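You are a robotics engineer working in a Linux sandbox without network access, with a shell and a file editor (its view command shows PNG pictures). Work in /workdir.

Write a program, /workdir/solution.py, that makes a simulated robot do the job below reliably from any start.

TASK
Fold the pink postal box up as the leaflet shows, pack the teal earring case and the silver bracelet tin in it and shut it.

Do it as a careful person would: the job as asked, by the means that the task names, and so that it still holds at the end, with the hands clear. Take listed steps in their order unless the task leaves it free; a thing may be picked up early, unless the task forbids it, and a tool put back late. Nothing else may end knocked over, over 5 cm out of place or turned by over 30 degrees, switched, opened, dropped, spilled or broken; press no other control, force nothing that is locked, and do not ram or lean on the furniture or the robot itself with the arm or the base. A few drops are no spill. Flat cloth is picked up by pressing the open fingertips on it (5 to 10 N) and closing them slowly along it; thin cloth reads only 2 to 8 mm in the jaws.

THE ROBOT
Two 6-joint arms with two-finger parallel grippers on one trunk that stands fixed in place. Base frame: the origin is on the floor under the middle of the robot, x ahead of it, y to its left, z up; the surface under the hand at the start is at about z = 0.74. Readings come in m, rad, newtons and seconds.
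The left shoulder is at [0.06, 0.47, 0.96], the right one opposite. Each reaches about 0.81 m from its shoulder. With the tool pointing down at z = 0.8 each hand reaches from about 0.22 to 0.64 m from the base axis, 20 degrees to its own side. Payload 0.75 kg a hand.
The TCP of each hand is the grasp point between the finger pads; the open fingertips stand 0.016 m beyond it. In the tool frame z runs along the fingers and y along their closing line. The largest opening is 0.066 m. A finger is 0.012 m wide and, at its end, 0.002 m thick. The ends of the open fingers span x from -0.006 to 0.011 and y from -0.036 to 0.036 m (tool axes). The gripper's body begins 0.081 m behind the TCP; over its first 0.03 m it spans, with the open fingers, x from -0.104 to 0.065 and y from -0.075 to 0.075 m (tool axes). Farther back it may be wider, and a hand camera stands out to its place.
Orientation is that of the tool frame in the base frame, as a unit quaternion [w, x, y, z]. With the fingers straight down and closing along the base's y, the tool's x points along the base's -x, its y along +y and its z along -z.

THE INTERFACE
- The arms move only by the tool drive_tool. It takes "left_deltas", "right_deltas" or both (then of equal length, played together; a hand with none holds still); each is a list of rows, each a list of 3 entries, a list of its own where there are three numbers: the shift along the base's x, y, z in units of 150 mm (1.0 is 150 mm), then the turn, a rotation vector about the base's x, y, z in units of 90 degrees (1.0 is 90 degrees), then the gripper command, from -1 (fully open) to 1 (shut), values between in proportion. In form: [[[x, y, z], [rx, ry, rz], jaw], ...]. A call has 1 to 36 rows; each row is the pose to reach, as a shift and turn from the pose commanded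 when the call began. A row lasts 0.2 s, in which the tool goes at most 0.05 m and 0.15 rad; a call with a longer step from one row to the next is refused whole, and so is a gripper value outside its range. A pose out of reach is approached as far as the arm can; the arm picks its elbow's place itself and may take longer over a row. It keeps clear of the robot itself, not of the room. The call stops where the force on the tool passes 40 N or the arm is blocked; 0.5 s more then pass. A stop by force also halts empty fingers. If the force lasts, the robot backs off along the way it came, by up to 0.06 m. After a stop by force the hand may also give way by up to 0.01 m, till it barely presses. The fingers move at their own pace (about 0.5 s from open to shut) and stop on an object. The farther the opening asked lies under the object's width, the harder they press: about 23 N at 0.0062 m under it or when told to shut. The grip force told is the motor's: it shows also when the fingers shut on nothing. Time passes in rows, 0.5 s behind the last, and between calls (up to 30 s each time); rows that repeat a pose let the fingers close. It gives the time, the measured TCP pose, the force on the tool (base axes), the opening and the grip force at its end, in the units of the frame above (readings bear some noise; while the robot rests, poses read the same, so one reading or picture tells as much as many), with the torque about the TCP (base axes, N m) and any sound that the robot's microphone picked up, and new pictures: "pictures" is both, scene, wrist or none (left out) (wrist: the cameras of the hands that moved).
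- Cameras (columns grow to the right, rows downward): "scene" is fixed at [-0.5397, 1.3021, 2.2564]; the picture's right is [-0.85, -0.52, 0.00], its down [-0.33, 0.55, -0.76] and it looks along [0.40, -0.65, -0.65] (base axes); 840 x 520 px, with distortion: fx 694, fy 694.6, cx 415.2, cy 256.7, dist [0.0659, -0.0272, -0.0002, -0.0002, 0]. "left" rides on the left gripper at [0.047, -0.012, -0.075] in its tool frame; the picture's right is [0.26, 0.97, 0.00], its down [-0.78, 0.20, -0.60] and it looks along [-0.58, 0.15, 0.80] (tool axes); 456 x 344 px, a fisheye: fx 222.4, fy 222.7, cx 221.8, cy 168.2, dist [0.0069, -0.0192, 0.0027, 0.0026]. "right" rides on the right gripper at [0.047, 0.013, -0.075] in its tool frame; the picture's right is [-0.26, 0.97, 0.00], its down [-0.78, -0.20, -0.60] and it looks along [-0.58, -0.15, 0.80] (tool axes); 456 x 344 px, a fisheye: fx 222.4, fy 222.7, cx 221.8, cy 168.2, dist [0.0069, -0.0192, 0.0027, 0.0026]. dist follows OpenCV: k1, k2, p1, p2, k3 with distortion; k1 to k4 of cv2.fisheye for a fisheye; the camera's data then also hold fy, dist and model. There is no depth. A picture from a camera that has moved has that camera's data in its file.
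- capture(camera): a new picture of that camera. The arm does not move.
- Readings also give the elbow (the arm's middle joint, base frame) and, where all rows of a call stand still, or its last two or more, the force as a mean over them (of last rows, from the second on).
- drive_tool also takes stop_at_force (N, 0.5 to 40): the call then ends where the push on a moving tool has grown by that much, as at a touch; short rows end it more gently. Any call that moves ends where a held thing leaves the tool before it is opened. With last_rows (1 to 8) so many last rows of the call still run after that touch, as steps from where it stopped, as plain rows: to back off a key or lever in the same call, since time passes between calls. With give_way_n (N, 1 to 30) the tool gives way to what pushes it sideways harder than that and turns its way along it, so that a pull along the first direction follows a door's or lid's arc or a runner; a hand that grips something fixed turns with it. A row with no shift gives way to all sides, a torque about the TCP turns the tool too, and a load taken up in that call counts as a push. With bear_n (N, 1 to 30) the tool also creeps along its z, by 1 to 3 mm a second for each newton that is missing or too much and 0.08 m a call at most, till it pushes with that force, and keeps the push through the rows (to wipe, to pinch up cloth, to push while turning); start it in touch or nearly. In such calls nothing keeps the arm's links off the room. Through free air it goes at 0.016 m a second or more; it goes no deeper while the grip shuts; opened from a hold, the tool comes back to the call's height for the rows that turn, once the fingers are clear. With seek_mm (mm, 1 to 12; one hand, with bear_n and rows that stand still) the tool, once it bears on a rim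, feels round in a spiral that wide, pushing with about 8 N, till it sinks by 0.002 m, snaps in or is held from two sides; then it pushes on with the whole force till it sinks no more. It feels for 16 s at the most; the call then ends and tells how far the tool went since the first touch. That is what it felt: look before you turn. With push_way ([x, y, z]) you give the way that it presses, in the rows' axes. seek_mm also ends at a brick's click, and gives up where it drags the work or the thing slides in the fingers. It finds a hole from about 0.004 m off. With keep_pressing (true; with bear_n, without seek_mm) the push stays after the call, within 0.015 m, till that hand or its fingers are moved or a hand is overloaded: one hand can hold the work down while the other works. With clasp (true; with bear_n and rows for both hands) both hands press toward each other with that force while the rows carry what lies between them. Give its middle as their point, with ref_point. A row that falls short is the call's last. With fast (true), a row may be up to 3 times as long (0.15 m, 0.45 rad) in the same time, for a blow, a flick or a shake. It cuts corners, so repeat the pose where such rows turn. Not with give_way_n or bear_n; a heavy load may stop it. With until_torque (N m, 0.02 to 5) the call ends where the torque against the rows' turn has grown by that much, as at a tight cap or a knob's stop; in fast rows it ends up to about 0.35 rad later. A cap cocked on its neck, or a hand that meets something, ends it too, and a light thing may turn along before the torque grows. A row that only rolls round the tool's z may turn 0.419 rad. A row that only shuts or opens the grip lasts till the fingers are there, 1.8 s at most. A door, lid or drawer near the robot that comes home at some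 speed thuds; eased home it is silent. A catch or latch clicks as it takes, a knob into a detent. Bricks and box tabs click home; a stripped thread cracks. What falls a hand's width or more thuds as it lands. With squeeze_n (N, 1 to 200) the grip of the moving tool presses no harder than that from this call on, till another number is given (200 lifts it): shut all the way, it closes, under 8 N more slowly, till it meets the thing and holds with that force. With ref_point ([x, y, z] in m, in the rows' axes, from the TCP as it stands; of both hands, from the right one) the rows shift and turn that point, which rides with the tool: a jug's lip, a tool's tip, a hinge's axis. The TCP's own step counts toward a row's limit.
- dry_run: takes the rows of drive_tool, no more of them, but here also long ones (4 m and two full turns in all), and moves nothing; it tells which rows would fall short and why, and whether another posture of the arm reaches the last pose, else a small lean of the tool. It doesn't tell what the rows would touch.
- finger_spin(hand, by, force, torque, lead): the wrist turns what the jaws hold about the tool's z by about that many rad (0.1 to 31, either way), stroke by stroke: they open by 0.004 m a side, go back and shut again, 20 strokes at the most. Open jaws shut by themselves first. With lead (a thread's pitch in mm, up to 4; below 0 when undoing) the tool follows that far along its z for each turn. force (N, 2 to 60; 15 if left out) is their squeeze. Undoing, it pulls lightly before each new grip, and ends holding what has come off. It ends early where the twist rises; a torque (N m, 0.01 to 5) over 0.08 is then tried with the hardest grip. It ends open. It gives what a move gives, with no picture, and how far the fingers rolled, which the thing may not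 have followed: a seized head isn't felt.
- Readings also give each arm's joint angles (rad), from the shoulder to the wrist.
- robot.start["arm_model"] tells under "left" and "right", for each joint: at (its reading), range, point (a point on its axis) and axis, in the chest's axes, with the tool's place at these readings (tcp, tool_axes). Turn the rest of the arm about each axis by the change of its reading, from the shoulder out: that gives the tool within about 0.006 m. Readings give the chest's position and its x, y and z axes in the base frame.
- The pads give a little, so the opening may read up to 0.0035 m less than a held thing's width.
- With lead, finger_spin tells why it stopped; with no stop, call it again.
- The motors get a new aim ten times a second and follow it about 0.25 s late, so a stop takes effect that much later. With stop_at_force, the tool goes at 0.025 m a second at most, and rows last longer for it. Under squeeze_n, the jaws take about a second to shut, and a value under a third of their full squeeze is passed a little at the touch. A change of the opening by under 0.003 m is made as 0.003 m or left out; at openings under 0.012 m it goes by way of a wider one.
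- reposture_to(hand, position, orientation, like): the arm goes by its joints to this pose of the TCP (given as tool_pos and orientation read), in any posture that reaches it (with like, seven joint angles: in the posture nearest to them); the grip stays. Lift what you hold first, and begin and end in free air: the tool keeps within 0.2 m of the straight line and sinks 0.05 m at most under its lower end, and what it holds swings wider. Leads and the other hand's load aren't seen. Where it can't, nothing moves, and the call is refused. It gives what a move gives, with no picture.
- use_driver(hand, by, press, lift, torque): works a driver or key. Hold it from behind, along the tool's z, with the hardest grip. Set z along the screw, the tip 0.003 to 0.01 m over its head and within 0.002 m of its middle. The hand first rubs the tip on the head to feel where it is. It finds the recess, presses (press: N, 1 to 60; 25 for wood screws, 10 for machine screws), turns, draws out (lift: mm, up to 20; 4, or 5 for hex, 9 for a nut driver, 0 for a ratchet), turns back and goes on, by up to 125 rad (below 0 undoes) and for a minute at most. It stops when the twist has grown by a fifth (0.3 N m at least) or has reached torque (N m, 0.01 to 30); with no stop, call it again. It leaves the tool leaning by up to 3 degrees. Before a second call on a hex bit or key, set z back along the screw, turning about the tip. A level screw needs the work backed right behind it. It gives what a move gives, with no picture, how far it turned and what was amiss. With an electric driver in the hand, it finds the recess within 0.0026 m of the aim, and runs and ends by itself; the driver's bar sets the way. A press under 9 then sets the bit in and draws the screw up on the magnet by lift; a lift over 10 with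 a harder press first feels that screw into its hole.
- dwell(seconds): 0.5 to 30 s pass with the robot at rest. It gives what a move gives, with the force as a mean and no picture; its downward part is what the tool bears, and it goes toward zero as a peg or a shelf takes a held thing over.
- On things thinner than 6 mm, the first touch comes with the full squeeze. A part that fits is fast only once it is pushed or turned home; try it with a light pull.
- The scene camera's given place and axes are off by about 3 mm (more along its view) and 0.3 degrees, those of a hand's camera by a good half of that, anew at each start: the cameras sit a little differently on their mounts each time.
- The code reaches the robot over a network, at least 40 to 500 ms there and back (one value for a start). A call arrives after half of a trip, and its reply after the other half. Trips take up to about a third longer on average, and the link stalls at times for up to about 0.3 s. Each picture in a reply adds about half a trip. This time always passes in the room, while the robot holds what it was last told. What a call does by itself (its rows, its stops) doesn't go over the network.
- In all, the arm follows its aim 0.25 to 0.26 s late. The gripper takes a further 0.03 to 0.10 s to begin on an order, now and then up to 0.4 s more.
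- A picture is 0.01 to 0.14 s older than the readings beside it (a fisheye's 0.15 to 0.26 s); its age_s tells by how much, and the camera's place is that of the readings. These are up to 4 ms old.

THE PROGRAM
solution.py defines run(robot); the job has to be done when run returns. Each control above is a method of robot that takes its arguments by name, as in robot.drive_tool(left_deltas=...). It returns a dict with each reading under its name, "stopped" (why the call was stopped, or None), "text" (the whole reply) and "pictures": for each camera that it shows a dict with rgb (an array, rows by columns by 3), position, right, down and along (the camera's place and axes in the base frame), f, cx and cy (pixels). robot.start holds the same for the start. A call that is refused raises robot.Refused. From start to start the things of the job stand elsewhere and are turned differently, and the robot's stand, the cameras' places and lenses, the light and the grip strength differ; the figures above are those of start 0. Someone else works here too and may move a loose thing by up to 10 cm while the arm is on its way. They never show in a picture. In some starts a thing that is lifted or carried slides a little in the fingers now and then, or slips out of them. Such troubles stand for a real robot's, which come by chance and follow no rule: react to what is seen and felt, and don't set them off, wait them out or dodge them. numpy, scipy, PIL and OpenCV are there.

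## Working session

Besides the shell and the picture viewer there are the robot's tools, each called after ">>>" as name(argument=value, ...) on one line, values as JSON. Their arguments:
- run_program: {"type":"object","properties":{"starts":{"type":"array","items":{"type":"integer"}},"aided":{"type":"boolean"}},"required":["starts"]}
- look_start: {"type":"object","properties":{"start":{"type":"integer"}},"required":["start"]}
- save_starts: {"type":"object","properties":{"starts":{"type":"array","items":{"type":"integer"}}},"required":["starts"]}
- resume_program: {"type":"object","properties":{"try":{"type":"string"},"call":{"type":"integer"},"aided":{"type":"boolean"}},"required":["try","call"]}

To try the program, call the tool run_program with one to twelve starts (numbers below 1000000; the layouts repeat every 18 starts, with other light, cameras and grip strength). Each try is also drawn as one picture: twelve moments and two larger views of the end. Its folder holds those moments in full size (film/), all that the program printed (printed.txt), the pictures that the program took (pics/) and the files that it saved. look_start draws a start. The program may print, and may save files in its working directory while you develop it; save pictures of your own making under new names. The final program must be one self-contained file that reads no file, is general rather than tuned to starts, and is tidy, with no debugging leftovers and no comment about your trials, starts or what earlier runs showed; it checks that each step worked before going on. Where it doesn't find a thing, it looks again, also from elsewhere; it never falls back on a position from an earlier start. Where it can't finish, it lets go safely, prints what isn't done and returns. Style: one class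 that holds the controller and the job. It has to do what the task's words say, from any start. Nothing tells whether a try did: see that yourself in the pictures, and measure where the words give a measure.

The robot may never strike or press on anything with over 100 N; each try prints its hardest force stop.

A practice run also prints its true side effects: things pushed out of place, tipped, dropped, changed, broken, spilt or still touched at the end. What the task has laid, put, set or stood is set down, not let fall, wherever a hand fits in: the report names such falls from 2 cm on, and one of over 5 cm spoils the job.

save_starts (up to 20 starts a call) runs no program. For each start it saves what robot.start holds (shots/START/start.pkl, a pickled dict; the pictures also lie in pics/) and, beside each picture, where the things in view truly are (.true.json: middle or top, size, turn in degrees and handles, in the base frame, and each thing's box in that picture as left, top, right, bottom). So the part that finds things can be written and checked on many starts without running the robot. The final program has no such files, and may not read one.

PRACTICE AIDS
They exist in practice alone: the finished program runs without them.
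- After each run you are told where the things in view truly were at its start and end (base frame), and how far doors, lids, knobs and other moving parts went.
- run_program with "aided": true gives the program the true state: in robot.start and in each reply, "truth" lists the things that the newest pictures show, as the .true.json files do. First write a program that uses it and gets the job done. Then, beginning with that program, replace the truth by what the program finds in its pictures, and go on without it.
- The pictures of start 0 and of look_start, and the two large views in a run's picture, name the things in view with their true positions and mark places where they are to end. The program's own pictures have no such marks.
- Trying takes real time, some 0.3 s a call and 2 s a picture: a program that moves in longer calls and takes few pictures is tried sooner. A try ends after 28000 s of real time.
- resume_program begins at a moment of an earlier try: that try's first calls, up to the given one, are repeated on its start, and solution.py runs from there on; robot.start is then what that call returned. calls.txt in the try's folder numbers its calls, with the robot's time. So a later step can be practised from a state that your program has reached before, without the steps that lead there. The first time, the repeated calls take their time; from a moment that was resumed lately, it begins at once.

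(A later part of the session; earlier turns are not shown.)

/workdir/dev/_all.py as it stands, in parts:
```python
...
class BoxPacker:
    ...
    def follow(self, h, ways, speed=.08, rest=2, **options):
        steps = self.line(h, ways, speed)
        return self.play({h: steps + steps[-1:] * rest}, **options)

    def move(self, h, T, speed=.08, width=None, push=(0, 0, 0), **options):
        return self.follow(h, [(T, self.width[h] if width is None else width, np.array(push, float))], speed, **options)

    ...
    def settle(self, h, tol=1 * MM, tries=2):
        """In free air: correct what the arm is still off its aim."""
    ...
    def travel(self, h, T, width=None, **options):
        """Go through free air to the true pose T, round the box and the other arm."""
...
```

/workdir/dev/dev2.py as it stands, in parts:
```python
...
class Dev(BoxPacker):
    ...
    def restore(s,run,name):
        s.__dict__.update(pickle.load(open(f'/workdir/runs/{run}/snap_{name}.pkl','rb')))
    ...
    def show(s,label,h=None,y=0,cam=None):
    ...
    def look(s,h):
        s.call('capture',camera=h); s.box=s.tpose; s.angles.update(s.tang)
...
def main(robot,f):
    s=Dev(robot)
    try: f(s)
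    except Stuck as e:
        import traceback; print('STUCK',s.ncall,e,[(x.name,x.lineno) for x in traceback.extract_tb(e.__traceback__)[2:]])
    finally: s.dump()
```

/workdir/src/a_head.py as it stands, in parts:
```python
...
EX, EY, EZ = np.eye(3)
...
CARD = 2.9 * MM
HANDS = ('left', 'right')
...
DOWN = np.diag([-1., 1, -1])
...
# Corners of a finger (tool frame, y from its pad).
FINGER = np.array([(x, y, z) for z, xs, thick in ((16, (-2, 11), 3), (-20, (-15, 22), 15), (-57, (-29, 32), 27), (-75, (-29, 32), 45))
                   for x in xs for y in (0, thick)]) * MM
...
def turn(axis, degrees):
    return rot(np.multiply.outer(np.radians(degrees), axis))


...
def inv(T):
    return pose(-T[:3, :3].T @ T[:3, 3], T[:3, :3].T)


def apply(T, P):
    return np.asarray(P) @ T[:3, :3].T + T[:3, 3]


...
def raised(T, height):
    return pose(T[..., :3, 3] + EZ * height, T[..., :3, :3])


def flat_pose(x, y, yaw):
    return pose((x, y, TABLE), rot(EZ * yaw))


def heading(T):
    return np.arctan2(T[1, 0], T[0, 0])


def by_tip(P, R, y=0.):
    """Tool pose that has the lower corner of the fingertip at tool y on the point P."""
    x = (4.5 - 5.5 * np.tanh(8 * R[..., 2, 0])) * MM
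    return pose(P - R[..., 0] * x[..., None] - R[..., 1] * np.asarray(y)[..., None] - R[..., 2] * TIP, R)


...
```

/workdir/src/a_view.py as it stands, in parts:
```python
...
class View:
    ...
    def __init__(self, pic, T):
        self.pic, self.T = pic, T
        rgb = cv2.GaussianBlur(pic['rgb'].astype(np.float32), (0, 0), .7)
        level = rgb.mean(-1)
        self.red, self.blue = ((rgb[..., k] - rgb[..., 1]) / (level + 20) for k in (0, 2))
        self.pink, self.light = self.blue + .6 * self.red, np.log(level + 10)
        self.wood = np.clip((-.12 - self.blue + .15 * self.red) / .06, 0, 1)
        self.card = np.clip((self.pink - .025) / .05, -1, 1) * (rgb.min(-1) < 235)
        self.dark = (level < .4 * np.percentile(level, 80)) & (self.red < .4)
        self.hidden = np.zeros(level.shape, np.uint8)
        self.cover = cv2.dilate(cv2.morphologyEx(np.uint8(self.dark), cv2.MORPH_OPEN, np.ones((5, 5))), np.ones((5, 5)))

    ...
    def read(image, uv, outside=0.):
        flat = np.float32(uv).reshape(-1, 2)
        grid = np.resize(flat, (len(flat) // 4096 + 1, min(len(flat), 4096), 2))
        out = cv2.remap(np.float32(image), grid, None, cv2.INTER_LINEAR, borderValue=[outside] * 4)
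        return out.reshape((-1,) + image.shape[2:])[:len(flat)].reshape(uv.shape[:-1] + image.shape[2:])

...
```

View /workdir/pics/viz.png

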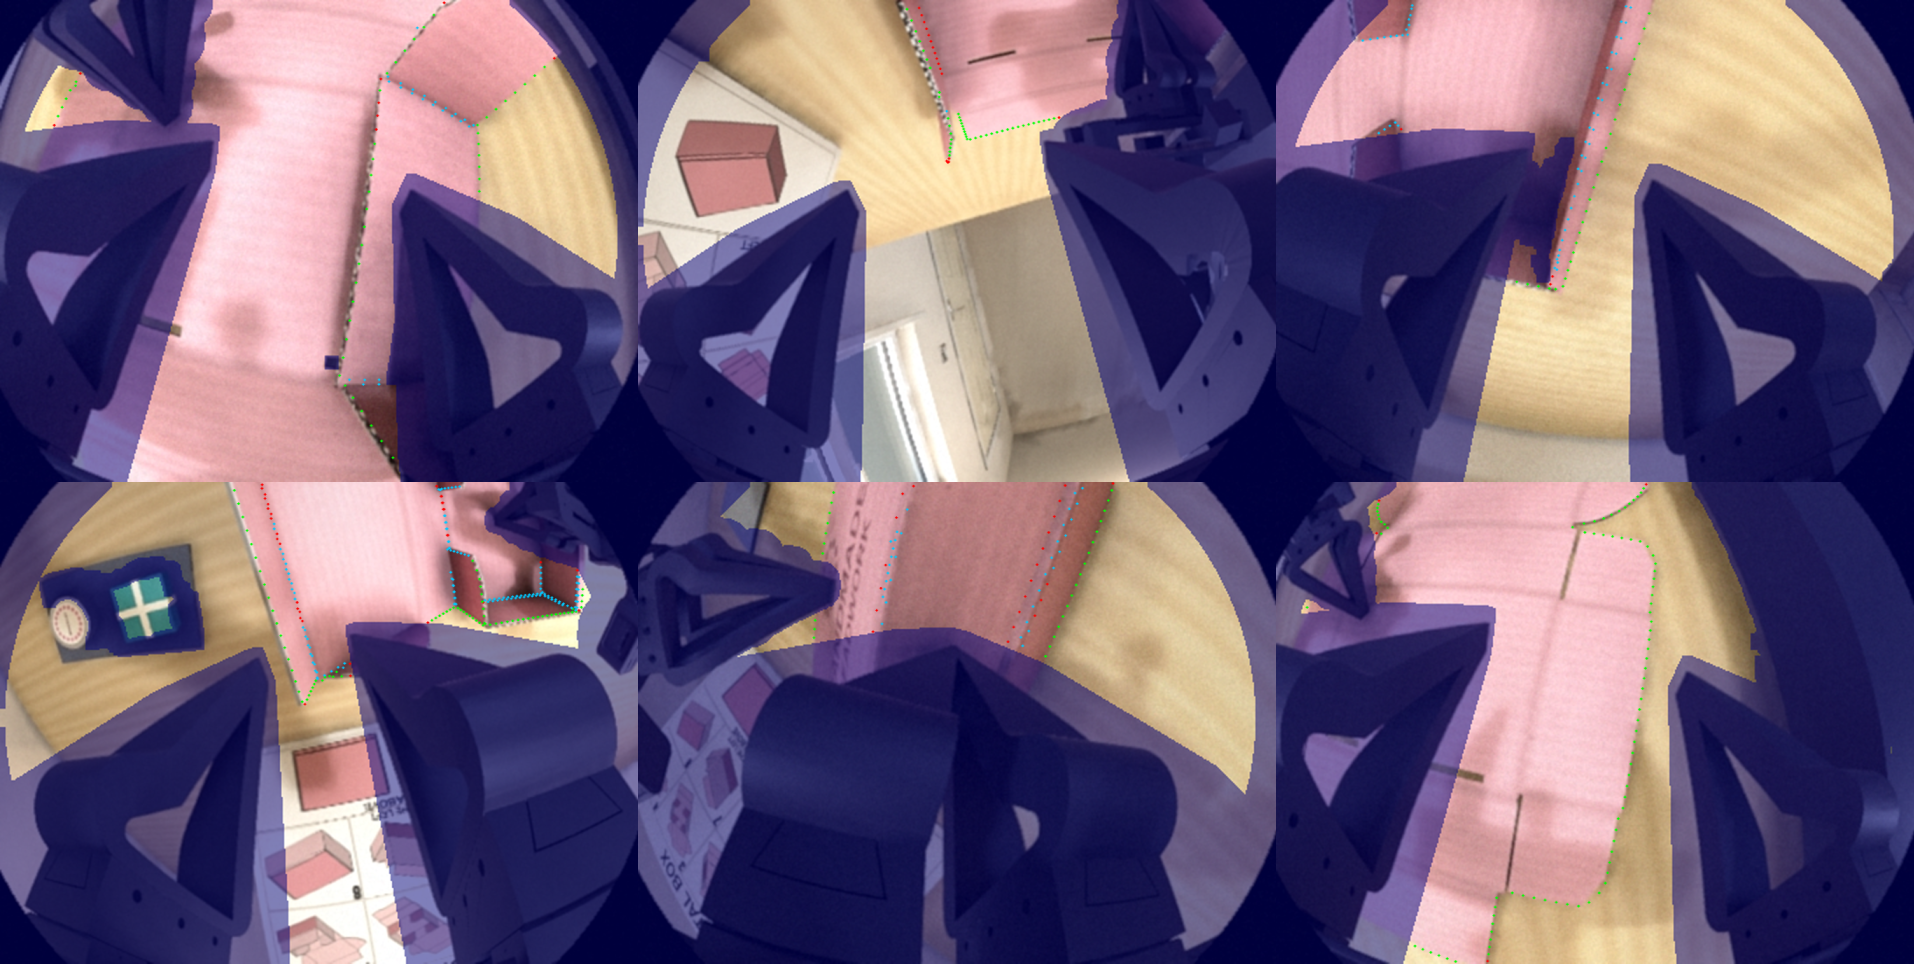

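```bash
cd /workdir; mkdir -p bak/1; python3 - <<'EOF'
p='src/a_head.py'; s=open(p).read()
s=s.replace("((16, (-2, 11), 3), (-20, (-15, 22), 15), (-57, (-29, 32), 27), (-75, (-29, 32), 45))","((16, (-1, 10), 2), (-57, (-22, 22), 25), (-75, (-22, 22), 40))")
open(p,'w').write(s)
p='src/a_view.py'; s=open(p).read()
s=s.replace("(self.red < .4)","(self.red < .25)")
open(p,'w').write(s)
EOF
cat > solution.py <<'EOF'
import sys; sys.path.insert(0,'/workdir/dev')
from dev2 import *
def job(s):
    s.restore('016_start3','cal'); s.held={h:None for h in HANDS}; s.blocks=[]
    h='left'
    for force,lean,d,yaw,w in ((8,15,(0,.05),20,.066),(14,25,(0.02,-.06),-25,.066),(4,15,(-.02,.03),20,.066),(10,30,(0,-.04),0,0.)):
        s.look(h)
        t=s.box[:3,3]-s.shoulder[h]; R=turn(EZ,np.degrees(np.arctan2(t[1],t[0])))@turn(-EY,lean)@DOWN
        G=inv(s.box)@by_tip(apply(s.box,[0,.03,CARD]),R)
        s.travel(h,raised(s.box@G,.04),w); s.move(h,raised(s.box@G,.008)); s.settle(h); s.move(h,s.box@G,.03,push=(0,0,-force),rest=3)
        s.show('down',h)
        s.box=flat_pose(s.box[0,3]+d[0],s.box[1,3]+d[1],heading(s.box)+np.radians(yaw))
        s.move(h,s.box@G,.04,push=(0,0,-force)); s.show('drag',h)
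        s.follow(h,[(raised(s.box@G,u),w,np.zeros(3)) for u in(.002,.012,.06)]); s.show('up',h)
def run(robot): main(robot,job)
EOF
```

```text
(no output)
```

>>> resume_program(try="016_start3", call=17, aided=true)

```text
start 3: the program ran to its end; ended at 110 s after 43 calls; force stops 0; side effects: none; picture: runs/052_start3/film.png
truly, at the start (base frame, m): pink postal box middle [0.387, 0.05, 0.741], turned 160.0 degrees; teal earring case middle [0.391, -0.354, 0.757], turned 170.0 degrees; pink postal box inside top [0.387, 0.048, 0.743], turned 160.0 degrees; silver bracelet tin middle [0.366, -0.441, 0.757], turned 164.0 degrees; pink postal box back wall middle [0.356, -0.035, 0.741], turned to -0.0 degrees (shut 90.0, open 0.0); grey order pad middle [0.378, -0.398, 0.744], turned 164.0 degrees; pink postal box right side middle [0.279, 0.09, 0.741], turned to -0.0 degrees (shut 90.0, open 0.0); pink postal box right back ear middle [0.248, 0.008, 0.741], turned to 0.0 degrees (shut 90.0, open 0.0); pink postal box front wall middle [0.419, 0.135, 0.741], turned to -0.0 degrees (shut 90.0, open 0.0); pink postal box left side middle [0.496, 0.01, 0.741], turned to -0.0 degrees (shut 90.0, open 0.0); pink postal box lid flap middle [0.298, -0.191, 0.741], turned to -0.0 degrees (shut 90.0, open 0.0); pink postal box lid middle [0.326, -0.115, 0.741], turned to -0.0 degrees (shut 90.0, open 0.0); pink postal box right front ear middle [0.309, 0.172, 0.741], turned to -0.0 degrees (shut 90.0, open 0.0); pink postal box left back ear middle [0.465, -0.072, 0.741], turned to 0.0 degrees (shut 90.0, open 0.0); pink postal box wall top middle [0.43, 0.165, 0.741], turned to -0.0 degrees (shut 90.0, open 0.0); pink postal box left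 lid wing middle [0.421, -0.154, 0.741], turned to 0.0 degrees (shut 90.0, open 0.0)
truly, at the end (base frame, m): pink postal box middle [0.4, 0.032, 0.742], turned 156.0 degrees; teal earring case middle [0.391, -0.354, 0.757], turned 170.0 degrees; pink postal box inside top [0.399, 0.031, 0.743], turned 156.0 degrees; silver bracelet tin middle [0.366, -0.441, 0.757], turned 164.0 degrees; pink postal box back wall middle [0.363, -0.051, 0.742], turned to 0.0 degrees (shut 90.0, open 0.0); pink postal box right side middle [0.294, 0.079, 0.742], turned to 0.4 degrees (shut 90.0, open 0.0); pink postal box right back ear middle [0.259, -0.001, 0.742], turned to 0.3 degrees (shut 90.0, open 0.0); pink postal box left side middle [0.506, -0.015, 0.742], turned to 0.3 degrees (shut 90.0, open 0.0); pink postal box left back ear middle [0.47, -0.095, 0.742], turned to 0.3 degrees (shut 90.0, open 0.0); pink postal box front wall middle [0.437, 0.115, 0.742], turned to 0.0 degrees (shut 90.0, open 0.0); pink postal box lid middle [0.329, -0.129, 0.742], turned to -0.0 degrees (shut 90.0, open 0.0); pink postal box wall top middle [0.45, 0.145, 0.742], turned to -0.0 degrees (shut 90.0, open 0.0); pink postal box right lid wing middle [0.234, -0.09, 0.742], turned to 0.1 degrees (shut 90.0, open 0.0); pink postal box right front ear middle [0.33, 0.159, 0.742], turned to 0.0 degrees (shut 90.0, open 0.0); pink postal box left lid wing middle [0.422, -0.173, 0.742], turned to 0.2 degrees (shut 90.0, open 0.0); pink postal box left front ear middle [0.541, 0.066, 0.742], turned to -0.0 degrees (shut 90.0, open 0.0)
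truly, parts that move: pink postal box back wall turns from 90 (shut) to 0 (open) degrees: -0 at the start, -0 to 0.1 on the way, 0 at the end; pink postal box right side turns from 90 (shut) to 0 (open) degrees: -0 at the start, -0 to 0.4 on the way, 0.4 at the end; pink postal box right back ear turns from 90 (shut) to 0 (open) degrees: 0 at the start, 0 to 0.3 on the way, 0.3 at the end; pink postal box front wall turns from 90 (shut) to 0 (open) degrees: -0 at the start, -0 to 0.1 on the way, 0 at the end; pink postal box left side turns from 90 (shut) to 0 (open) degrees: -0 at the start, -0 to 0.3 on the way, 0.3 at the end; pink postal box lid flap turns from 90 (shut) to 0 (open) degrees: -0 at the start, -0 to -0 on the way, -0 at the end; pink postal box lid turns from 90 (shut) to 0 (open) degrees: -0 at the start, -0.1 to -0 on the way, -0 at the end; pink postal box right front ear turns from 90 (shut) to 0 (open) degrees: -0 at the start, -0 to -0 on the way, 0 at the end
down  #24 box -1,1,-0.1  | l [ 2.4 26.4  0.6] F[-3.  3.  8.] w66
drag  #26 box 2,10,-16.3  | l [-2.5 22.7  0.8] F[2. 1. 4.] w66
up    #28 box 2,9,-16.3  | l [-7.7 18.1 61. ] F[-2.  3. -1.] w66
down  #34 box -0,0,0.0  | l [ 3.5 26.7  0.2] F[ 1. -0. 10.] w66
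drag  #36 box 5,-7,15.3  | l [ 5.9 25.9 -0.2] F[ 2. -3. 11.] w66
up    #38 box 4,-6,15.2  | l [ 0.4 34.2 65.6] F[-7.  0. -1.] w66
down  #45 box -0,0,-0.0  | l [ 2.9 30.5  0.5] F[ 5. -3.  2.] w66
drag  #47 box -7,4,-17.3  | l [ 1.7 28.5  1. ] F[ 1. -2.  3.] w66
up    #49 box -7,4,-17.2  | l [-0.3 29.4 61. ] F[ 1. -2. -1.] w66
down  #56 box -1,-0,0.0  | l [ 3.  28.3 -0.1] F[-3.  2.  8.] w0
drag  #58 box -4,-12,-0.3  | l [ 2.8 29.1  0. ] F[-3. -1.  8.] w0
up    #60 box -4,-11,-0.2  | l [ 4.  42.4 64.2] F[-3.  2. -1.] w0
```

```bash
cd /workdir; ls; wc -l src/* dev/*.py; cat src/a_head.py
```

```text
bak
dev
pics
runs
shots
snaps
solution.py
src
start0
   181 src/a_head.py
   177 src/a_view.py
   192 src/b_arm.py
   163 src/c_plan.py
   315 src/d_fold.py
  1028 dev/_all.py
    18 dev/a1.py
    34 dev/a2.py
    11 dev/a3.py
    11 dev/a4.py
    17 dev/a5.py
    12 dev/a6.py
    12 dev/a7.py
    14 dev/a8.py
    24 dev/base0.py
   272 dev/core.py
   107 dev/dev2.py
   104 dev/devbase.py
    22 dev/e1.py
    28 dev/e2.py
    41 dev/fit0.py
    18 dev/kin.py
    22 dev/off.py
    15 dev/ov.py
    31 dev/p1.py
    17 dev/t1.py
     6 dev/t2.py
    14 dev/t3.py
     4 dev/t4.py
    12 dev/trace.py
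    44 dev/util.py
    38 dev/viz.py
  3004 total
"""Fold the pink postal box, pack the earring case and the bracelet tin, and shut it.

Box frame: origin under the middle of the floor, x along the long side, y toward the lid, z up.
"""
import re
from collections import namedtuple
from itertools import product

import cv2
import numpy as np
from scipy.optimize import least_squares
from scipy.spatial.transform import Rotation

MM = 1e-3
EX, EY, EZ = np.eye(3)
TABLE = .74
CARD = 2.9 * MM

HANDS = ('left', 'right')
OTHER = {'left': 'right', 'right': 'left'}
SIDE = {'left': -1, 'right': 1}
JOINTS = [0, 1, 3, 4, 5, 6]
UPPER, BEND, FORE, HAND = .3059, .1959, .3001, .1997
TIP, OPEN = .016, .066
STIFF = np.array([100, 265, 227, 35, 45, 20.])       # N m / rad
BAND = np.array([4.5, 13, 9.3, 3, 3, 4.5]) * 1e-3    # rad that friction lets a joint trail
PARK = np.array([.25, -.2, 1.9, 0, 1.4, .25])
DOWN = np.diag([-1., 1, -1])

# The hand as balls: x, y, z, radius (mm, tool frame) and the finger that each rides on.
BALLS = np.array(
    [(x, s * y, z, r, s) for s in (1, -1) for x, y, z, r in (
        (4.5, 2, 10, 4), (0, 4, -3, 5), (9, 4, -3, 5), (-6, 9, -20, 8), (13, 9, -20, 8),
        (-12, 13, -38, 10), (17, 13, -38, 10), (-16, 15, -57, 12), (19, 15, -57, 12))]
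    + [(x, y, -94, 21, 0) for x in (-17, 9) for y in (-56, -28, 0, 28, 56)]
    + [(53, 0, -85, 21, 0), (-85, 0, -120, 33, 0), (-48, 0, -128, 20, 0),
       (-3, 0, -132, 38, 0), (0, 0, -168, 38, 0), (0, 0, -200, 44, 0)], float) * [MM, MM, MM, MM, 1]

# Corners of a finger (tool frame, y from its pad).
FINGER = np.array([(x, y, z) for z, xs, thick in ((16, (-1, 10), 2), (-57, (-22, 22), 25), (-75, (-22, 22), 40))
                   for x in xs for y in (0, thick)]) * MM

# Panels of the blank (mm): parent, a point of the crease, the way out from it, and the outline.
PANELS = {
    'floor': (None, (0, -61.5), (0, 1), [(-86.5, -61.5), (86.5, -61.5), (86.5, 61.5), (-86.5, 61.5)]),
    'front': ('floor', (0, -61.5), (0, -1), [(86.5, -61.5), (-86.5, -61.5), (-86.5, -119.4), (86.5, -119.4)]),
    'top': ('front', (0, -119.4), (0, -1), [(83.5, -119.4), (-83.5, -119.4), (-83.5, -126.3), (83.5, -126.3)]),
    'inner': ('top', (0, -126.3), (0, -1), [(83.5, -126.3), (-83.5, -126.3), (-82, -182.5), (82, -182.5)]),
    'back': ('floor', (0, 61.5), (0, 1), [(-86.5, 61.5), (86.5, 61.5), (86.5, 119.5), (-86.5, 119.5)]),
    'lid': ('back', (0, 119.5), (0, 1), [(-82.3, 119.5), (82.3, 119.5), (82.3, 232.8), (-82.3, 232.8)]),
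    'flap': ('lid', (0, 232.8), (0, 1), [(-78, 232.8), (78, 232.8), (66, 283), (-66, 283)]),
    **{name + mark: (parent + mark * (parent == 'side'), (s * x, y), (s * u, v), [(s * a, b) for a, b in outline][::s])
       for s, mark in ((1, '+'), (-1, '-')) for name, parent, (x, y), (u, v), outline in (
           ('side', 'floor', (86.5, 0), (1, 0), [(86.5, -58.2), (144.5, -58.2), (144.5, 58.2), (86.5, 58.2)]),
           ('front ear', 'side', (116, -58.2), (0, -1), [(143, -58.2), (89, -58.2), (89, -117), (134, -117), (143, -103)]),
           ('back ear', 'side', (116, 58.2), (0, 1), [(89, 58.2), (143, 58.2), (143, 103), (134, 117), (89, 117)]),
           ('wing', 'lid', (82.3, 176.5), (1, 0),
            [(82.3, 125), (86, 126), (100, 134), (115, 151), (126, 174), (131, 195), (131, 210), (82.3, 229)]))}}
WALL_TOP = [(x, -56, 0) for x in (-40, -20, 0, 20, 40)]
FLOOR_BACK = [(x, y, (y - 25) ** 2 / 400) for x in (-20, 0, 20) for y in (15, 25, 35)]


Fit = namedtuple('Fit', 'box angles cameras score share count info')


class Stuck(Exception):
    """The job cannot go on."""


def unit(v):
    return np.asarray(v, float) / np.linalg.norm(v, axis=-1, keepdims=True)


def rot(v):
    v = np.asarray(v, float)
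    return cv2.Rodrigues(v)[0] if v.ndim == 1 else Rotation.from_rotvec(v).as_matrix()


def turn(axis, degrees):
    return rot(np.multiply.outer(np.radians(degrees), axis))


def pose(p=(0, 0, 0), R=np.eye(3)):
    T = np.zeros(np.broadcast_shapes(np.shape(p)[:-1], np.shape(R)[:-2]) + (4, 4))
    T[..., :3, :3], T[..., :3, 3], T[..., 3, 3] = R, p, 1
    return T


def inv(T):
    return pose(-T[:3, :3].T @ T[:3, 3], T[:3, :3].T)


def apply(T, P):
    return np.asarray(P) @ T[:3, :3].T + T[:3, 3]


def nudge(x):
    return pose(x[:3], rot(x[3:]))


def gap(A, B):
    return np.r_[A[:3, 3] - B[:3, 3], Rotation.from_matrix(A[:3, :3] @ B[:3, :3].T).as_rotvec()]


def shifted(T, d):
    return pose(T[:3, 3] + d[:3], rot(d[3:]) @ T[:3, :3])


def raised(T, height):
    return pose(T[..., :3, 3] + EZ * height, T[..., :3, :3])


def flat_pose(x, y, yaw):
    return pose((x, y, TABLE), rot(EZ * yaw))


def heading(T):
    return np.arctan2(T[1, 0], T[0, 0])


def by_tip(P, R, y=0.):
    """Tool pose that has the lower corner of the fingertip at tool y on the point P."""
    x = (4.5 - 5.5 * np.tanh(8 * R[..., 2, 0])) * MM
    return pose(P - R[..., 0] * x[..., None] - R[..., 1] * np.asarray(y)[..., None] - R[..., 2] * TIP, R)


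def crease(name):
    """Frame of a panel in the flat blank: x out from its crease, y along it."""
    _, point, out, _ = PANELS[name]
    u = np.r_[out, 0.]
    return pose(np.r_[np.array(point) * MM, CARD / 2], np.column_stack([u, np.cross(EZ, u), EZ]))


NAMES = list(PANELS)
CREASES = {name: crease(name) for name in PANELS}
OUTLINES = {name: apply(inv(CREASES[name]), np.c_[np.array(p[3]) * MM, np.zeros(len(p[3]))])[:, :2]
            for name, p in PANELS.items()}
LINKS = {name: inv(CREASES[p[0]]) @ CREASES[name] for name, p in PANELS.items() if p[0]}


def panel_frames(angles):
    """Frames of all panels in the box frame, for fold angles in degrees."""
    frames = {'floor': CREASES['floor']}
    for name, link in LINKS.items():
        frames[name] = frames[PANELS[name][0]] @ link @ pose(R=rot(-EY * np.radians(angles.get(name, 0))))
    return frames


def box_distance(P, low, high):
    """Signed distance from points to a block that is square to the axes."""
    d = np.maximum(low - P, P - high)
    return np.sqrt((np.maximum(d, 0) ** 2).sum(-1)) + np.minimum(d.max(-1), 0)


class Stroke:
    """The family of hand poses that work across one crease; 'pick' narrows it down to one."""

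    def __init__(self, frame, stations, ramps, leans=range(-45, 46, 15)):
        self.frame, self.pick, self.offset, self.ramp = frame, slice(None), np.zeros(2), 0.
        self.grid = np.array(list(product(stations, ramps, leans, (1, -1))), float)
        station, ramp, lean, _ = self.grid.T
        self.costs = ((ramp - ramps[0]) / 12) ** 2 + (lean / 45) ** 2 + ((station - np.mean(stations)) / 80) ** 2

    @property
    def y(self):
        return self.grid[self.pick, 3] * OPEN / 2

    def at(self, out, up, ramp=None, width=OPEN / MM, push=(0, 0), finger=1, station=0., depth=0.):
        """Way with the tip of the outer (1) or inner (-1) finger at a place, in mm from the crease."""
        place, own, lean, flip = self.grid[self.pick].T
        R = turn(EY, own + (self.ramp if ramp is None else ramp)) @ turn(EZ, -90 * flip) @ DOWN @ turn(EY, -lean * flip)
        P = np.stack(np.broadcast_arrays(out + self.offset[0], place + station, up + self.offset[1]), -1) + depth * R[..., 2]
        T = self.frame @ by_tip(P * MM, R, finger * flip * width * MM / 2)
        return T, width * MM, self.frame[:3, :3] @ (push[0], 0, push[1])

    def arc(self, angle, radius, inward=0., along=0., pivot=0., lower=0.):
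        """Way on a circle round the crease, with a push toward the crease and along the circle."""
        c, s = np.cos(np.radians(angle)), np.sin(np.radians(angle))
        return self.at(pivot + radius * c, radius * s - lower, push=(-inward * c - along * s, -inward * s + along * c))
```

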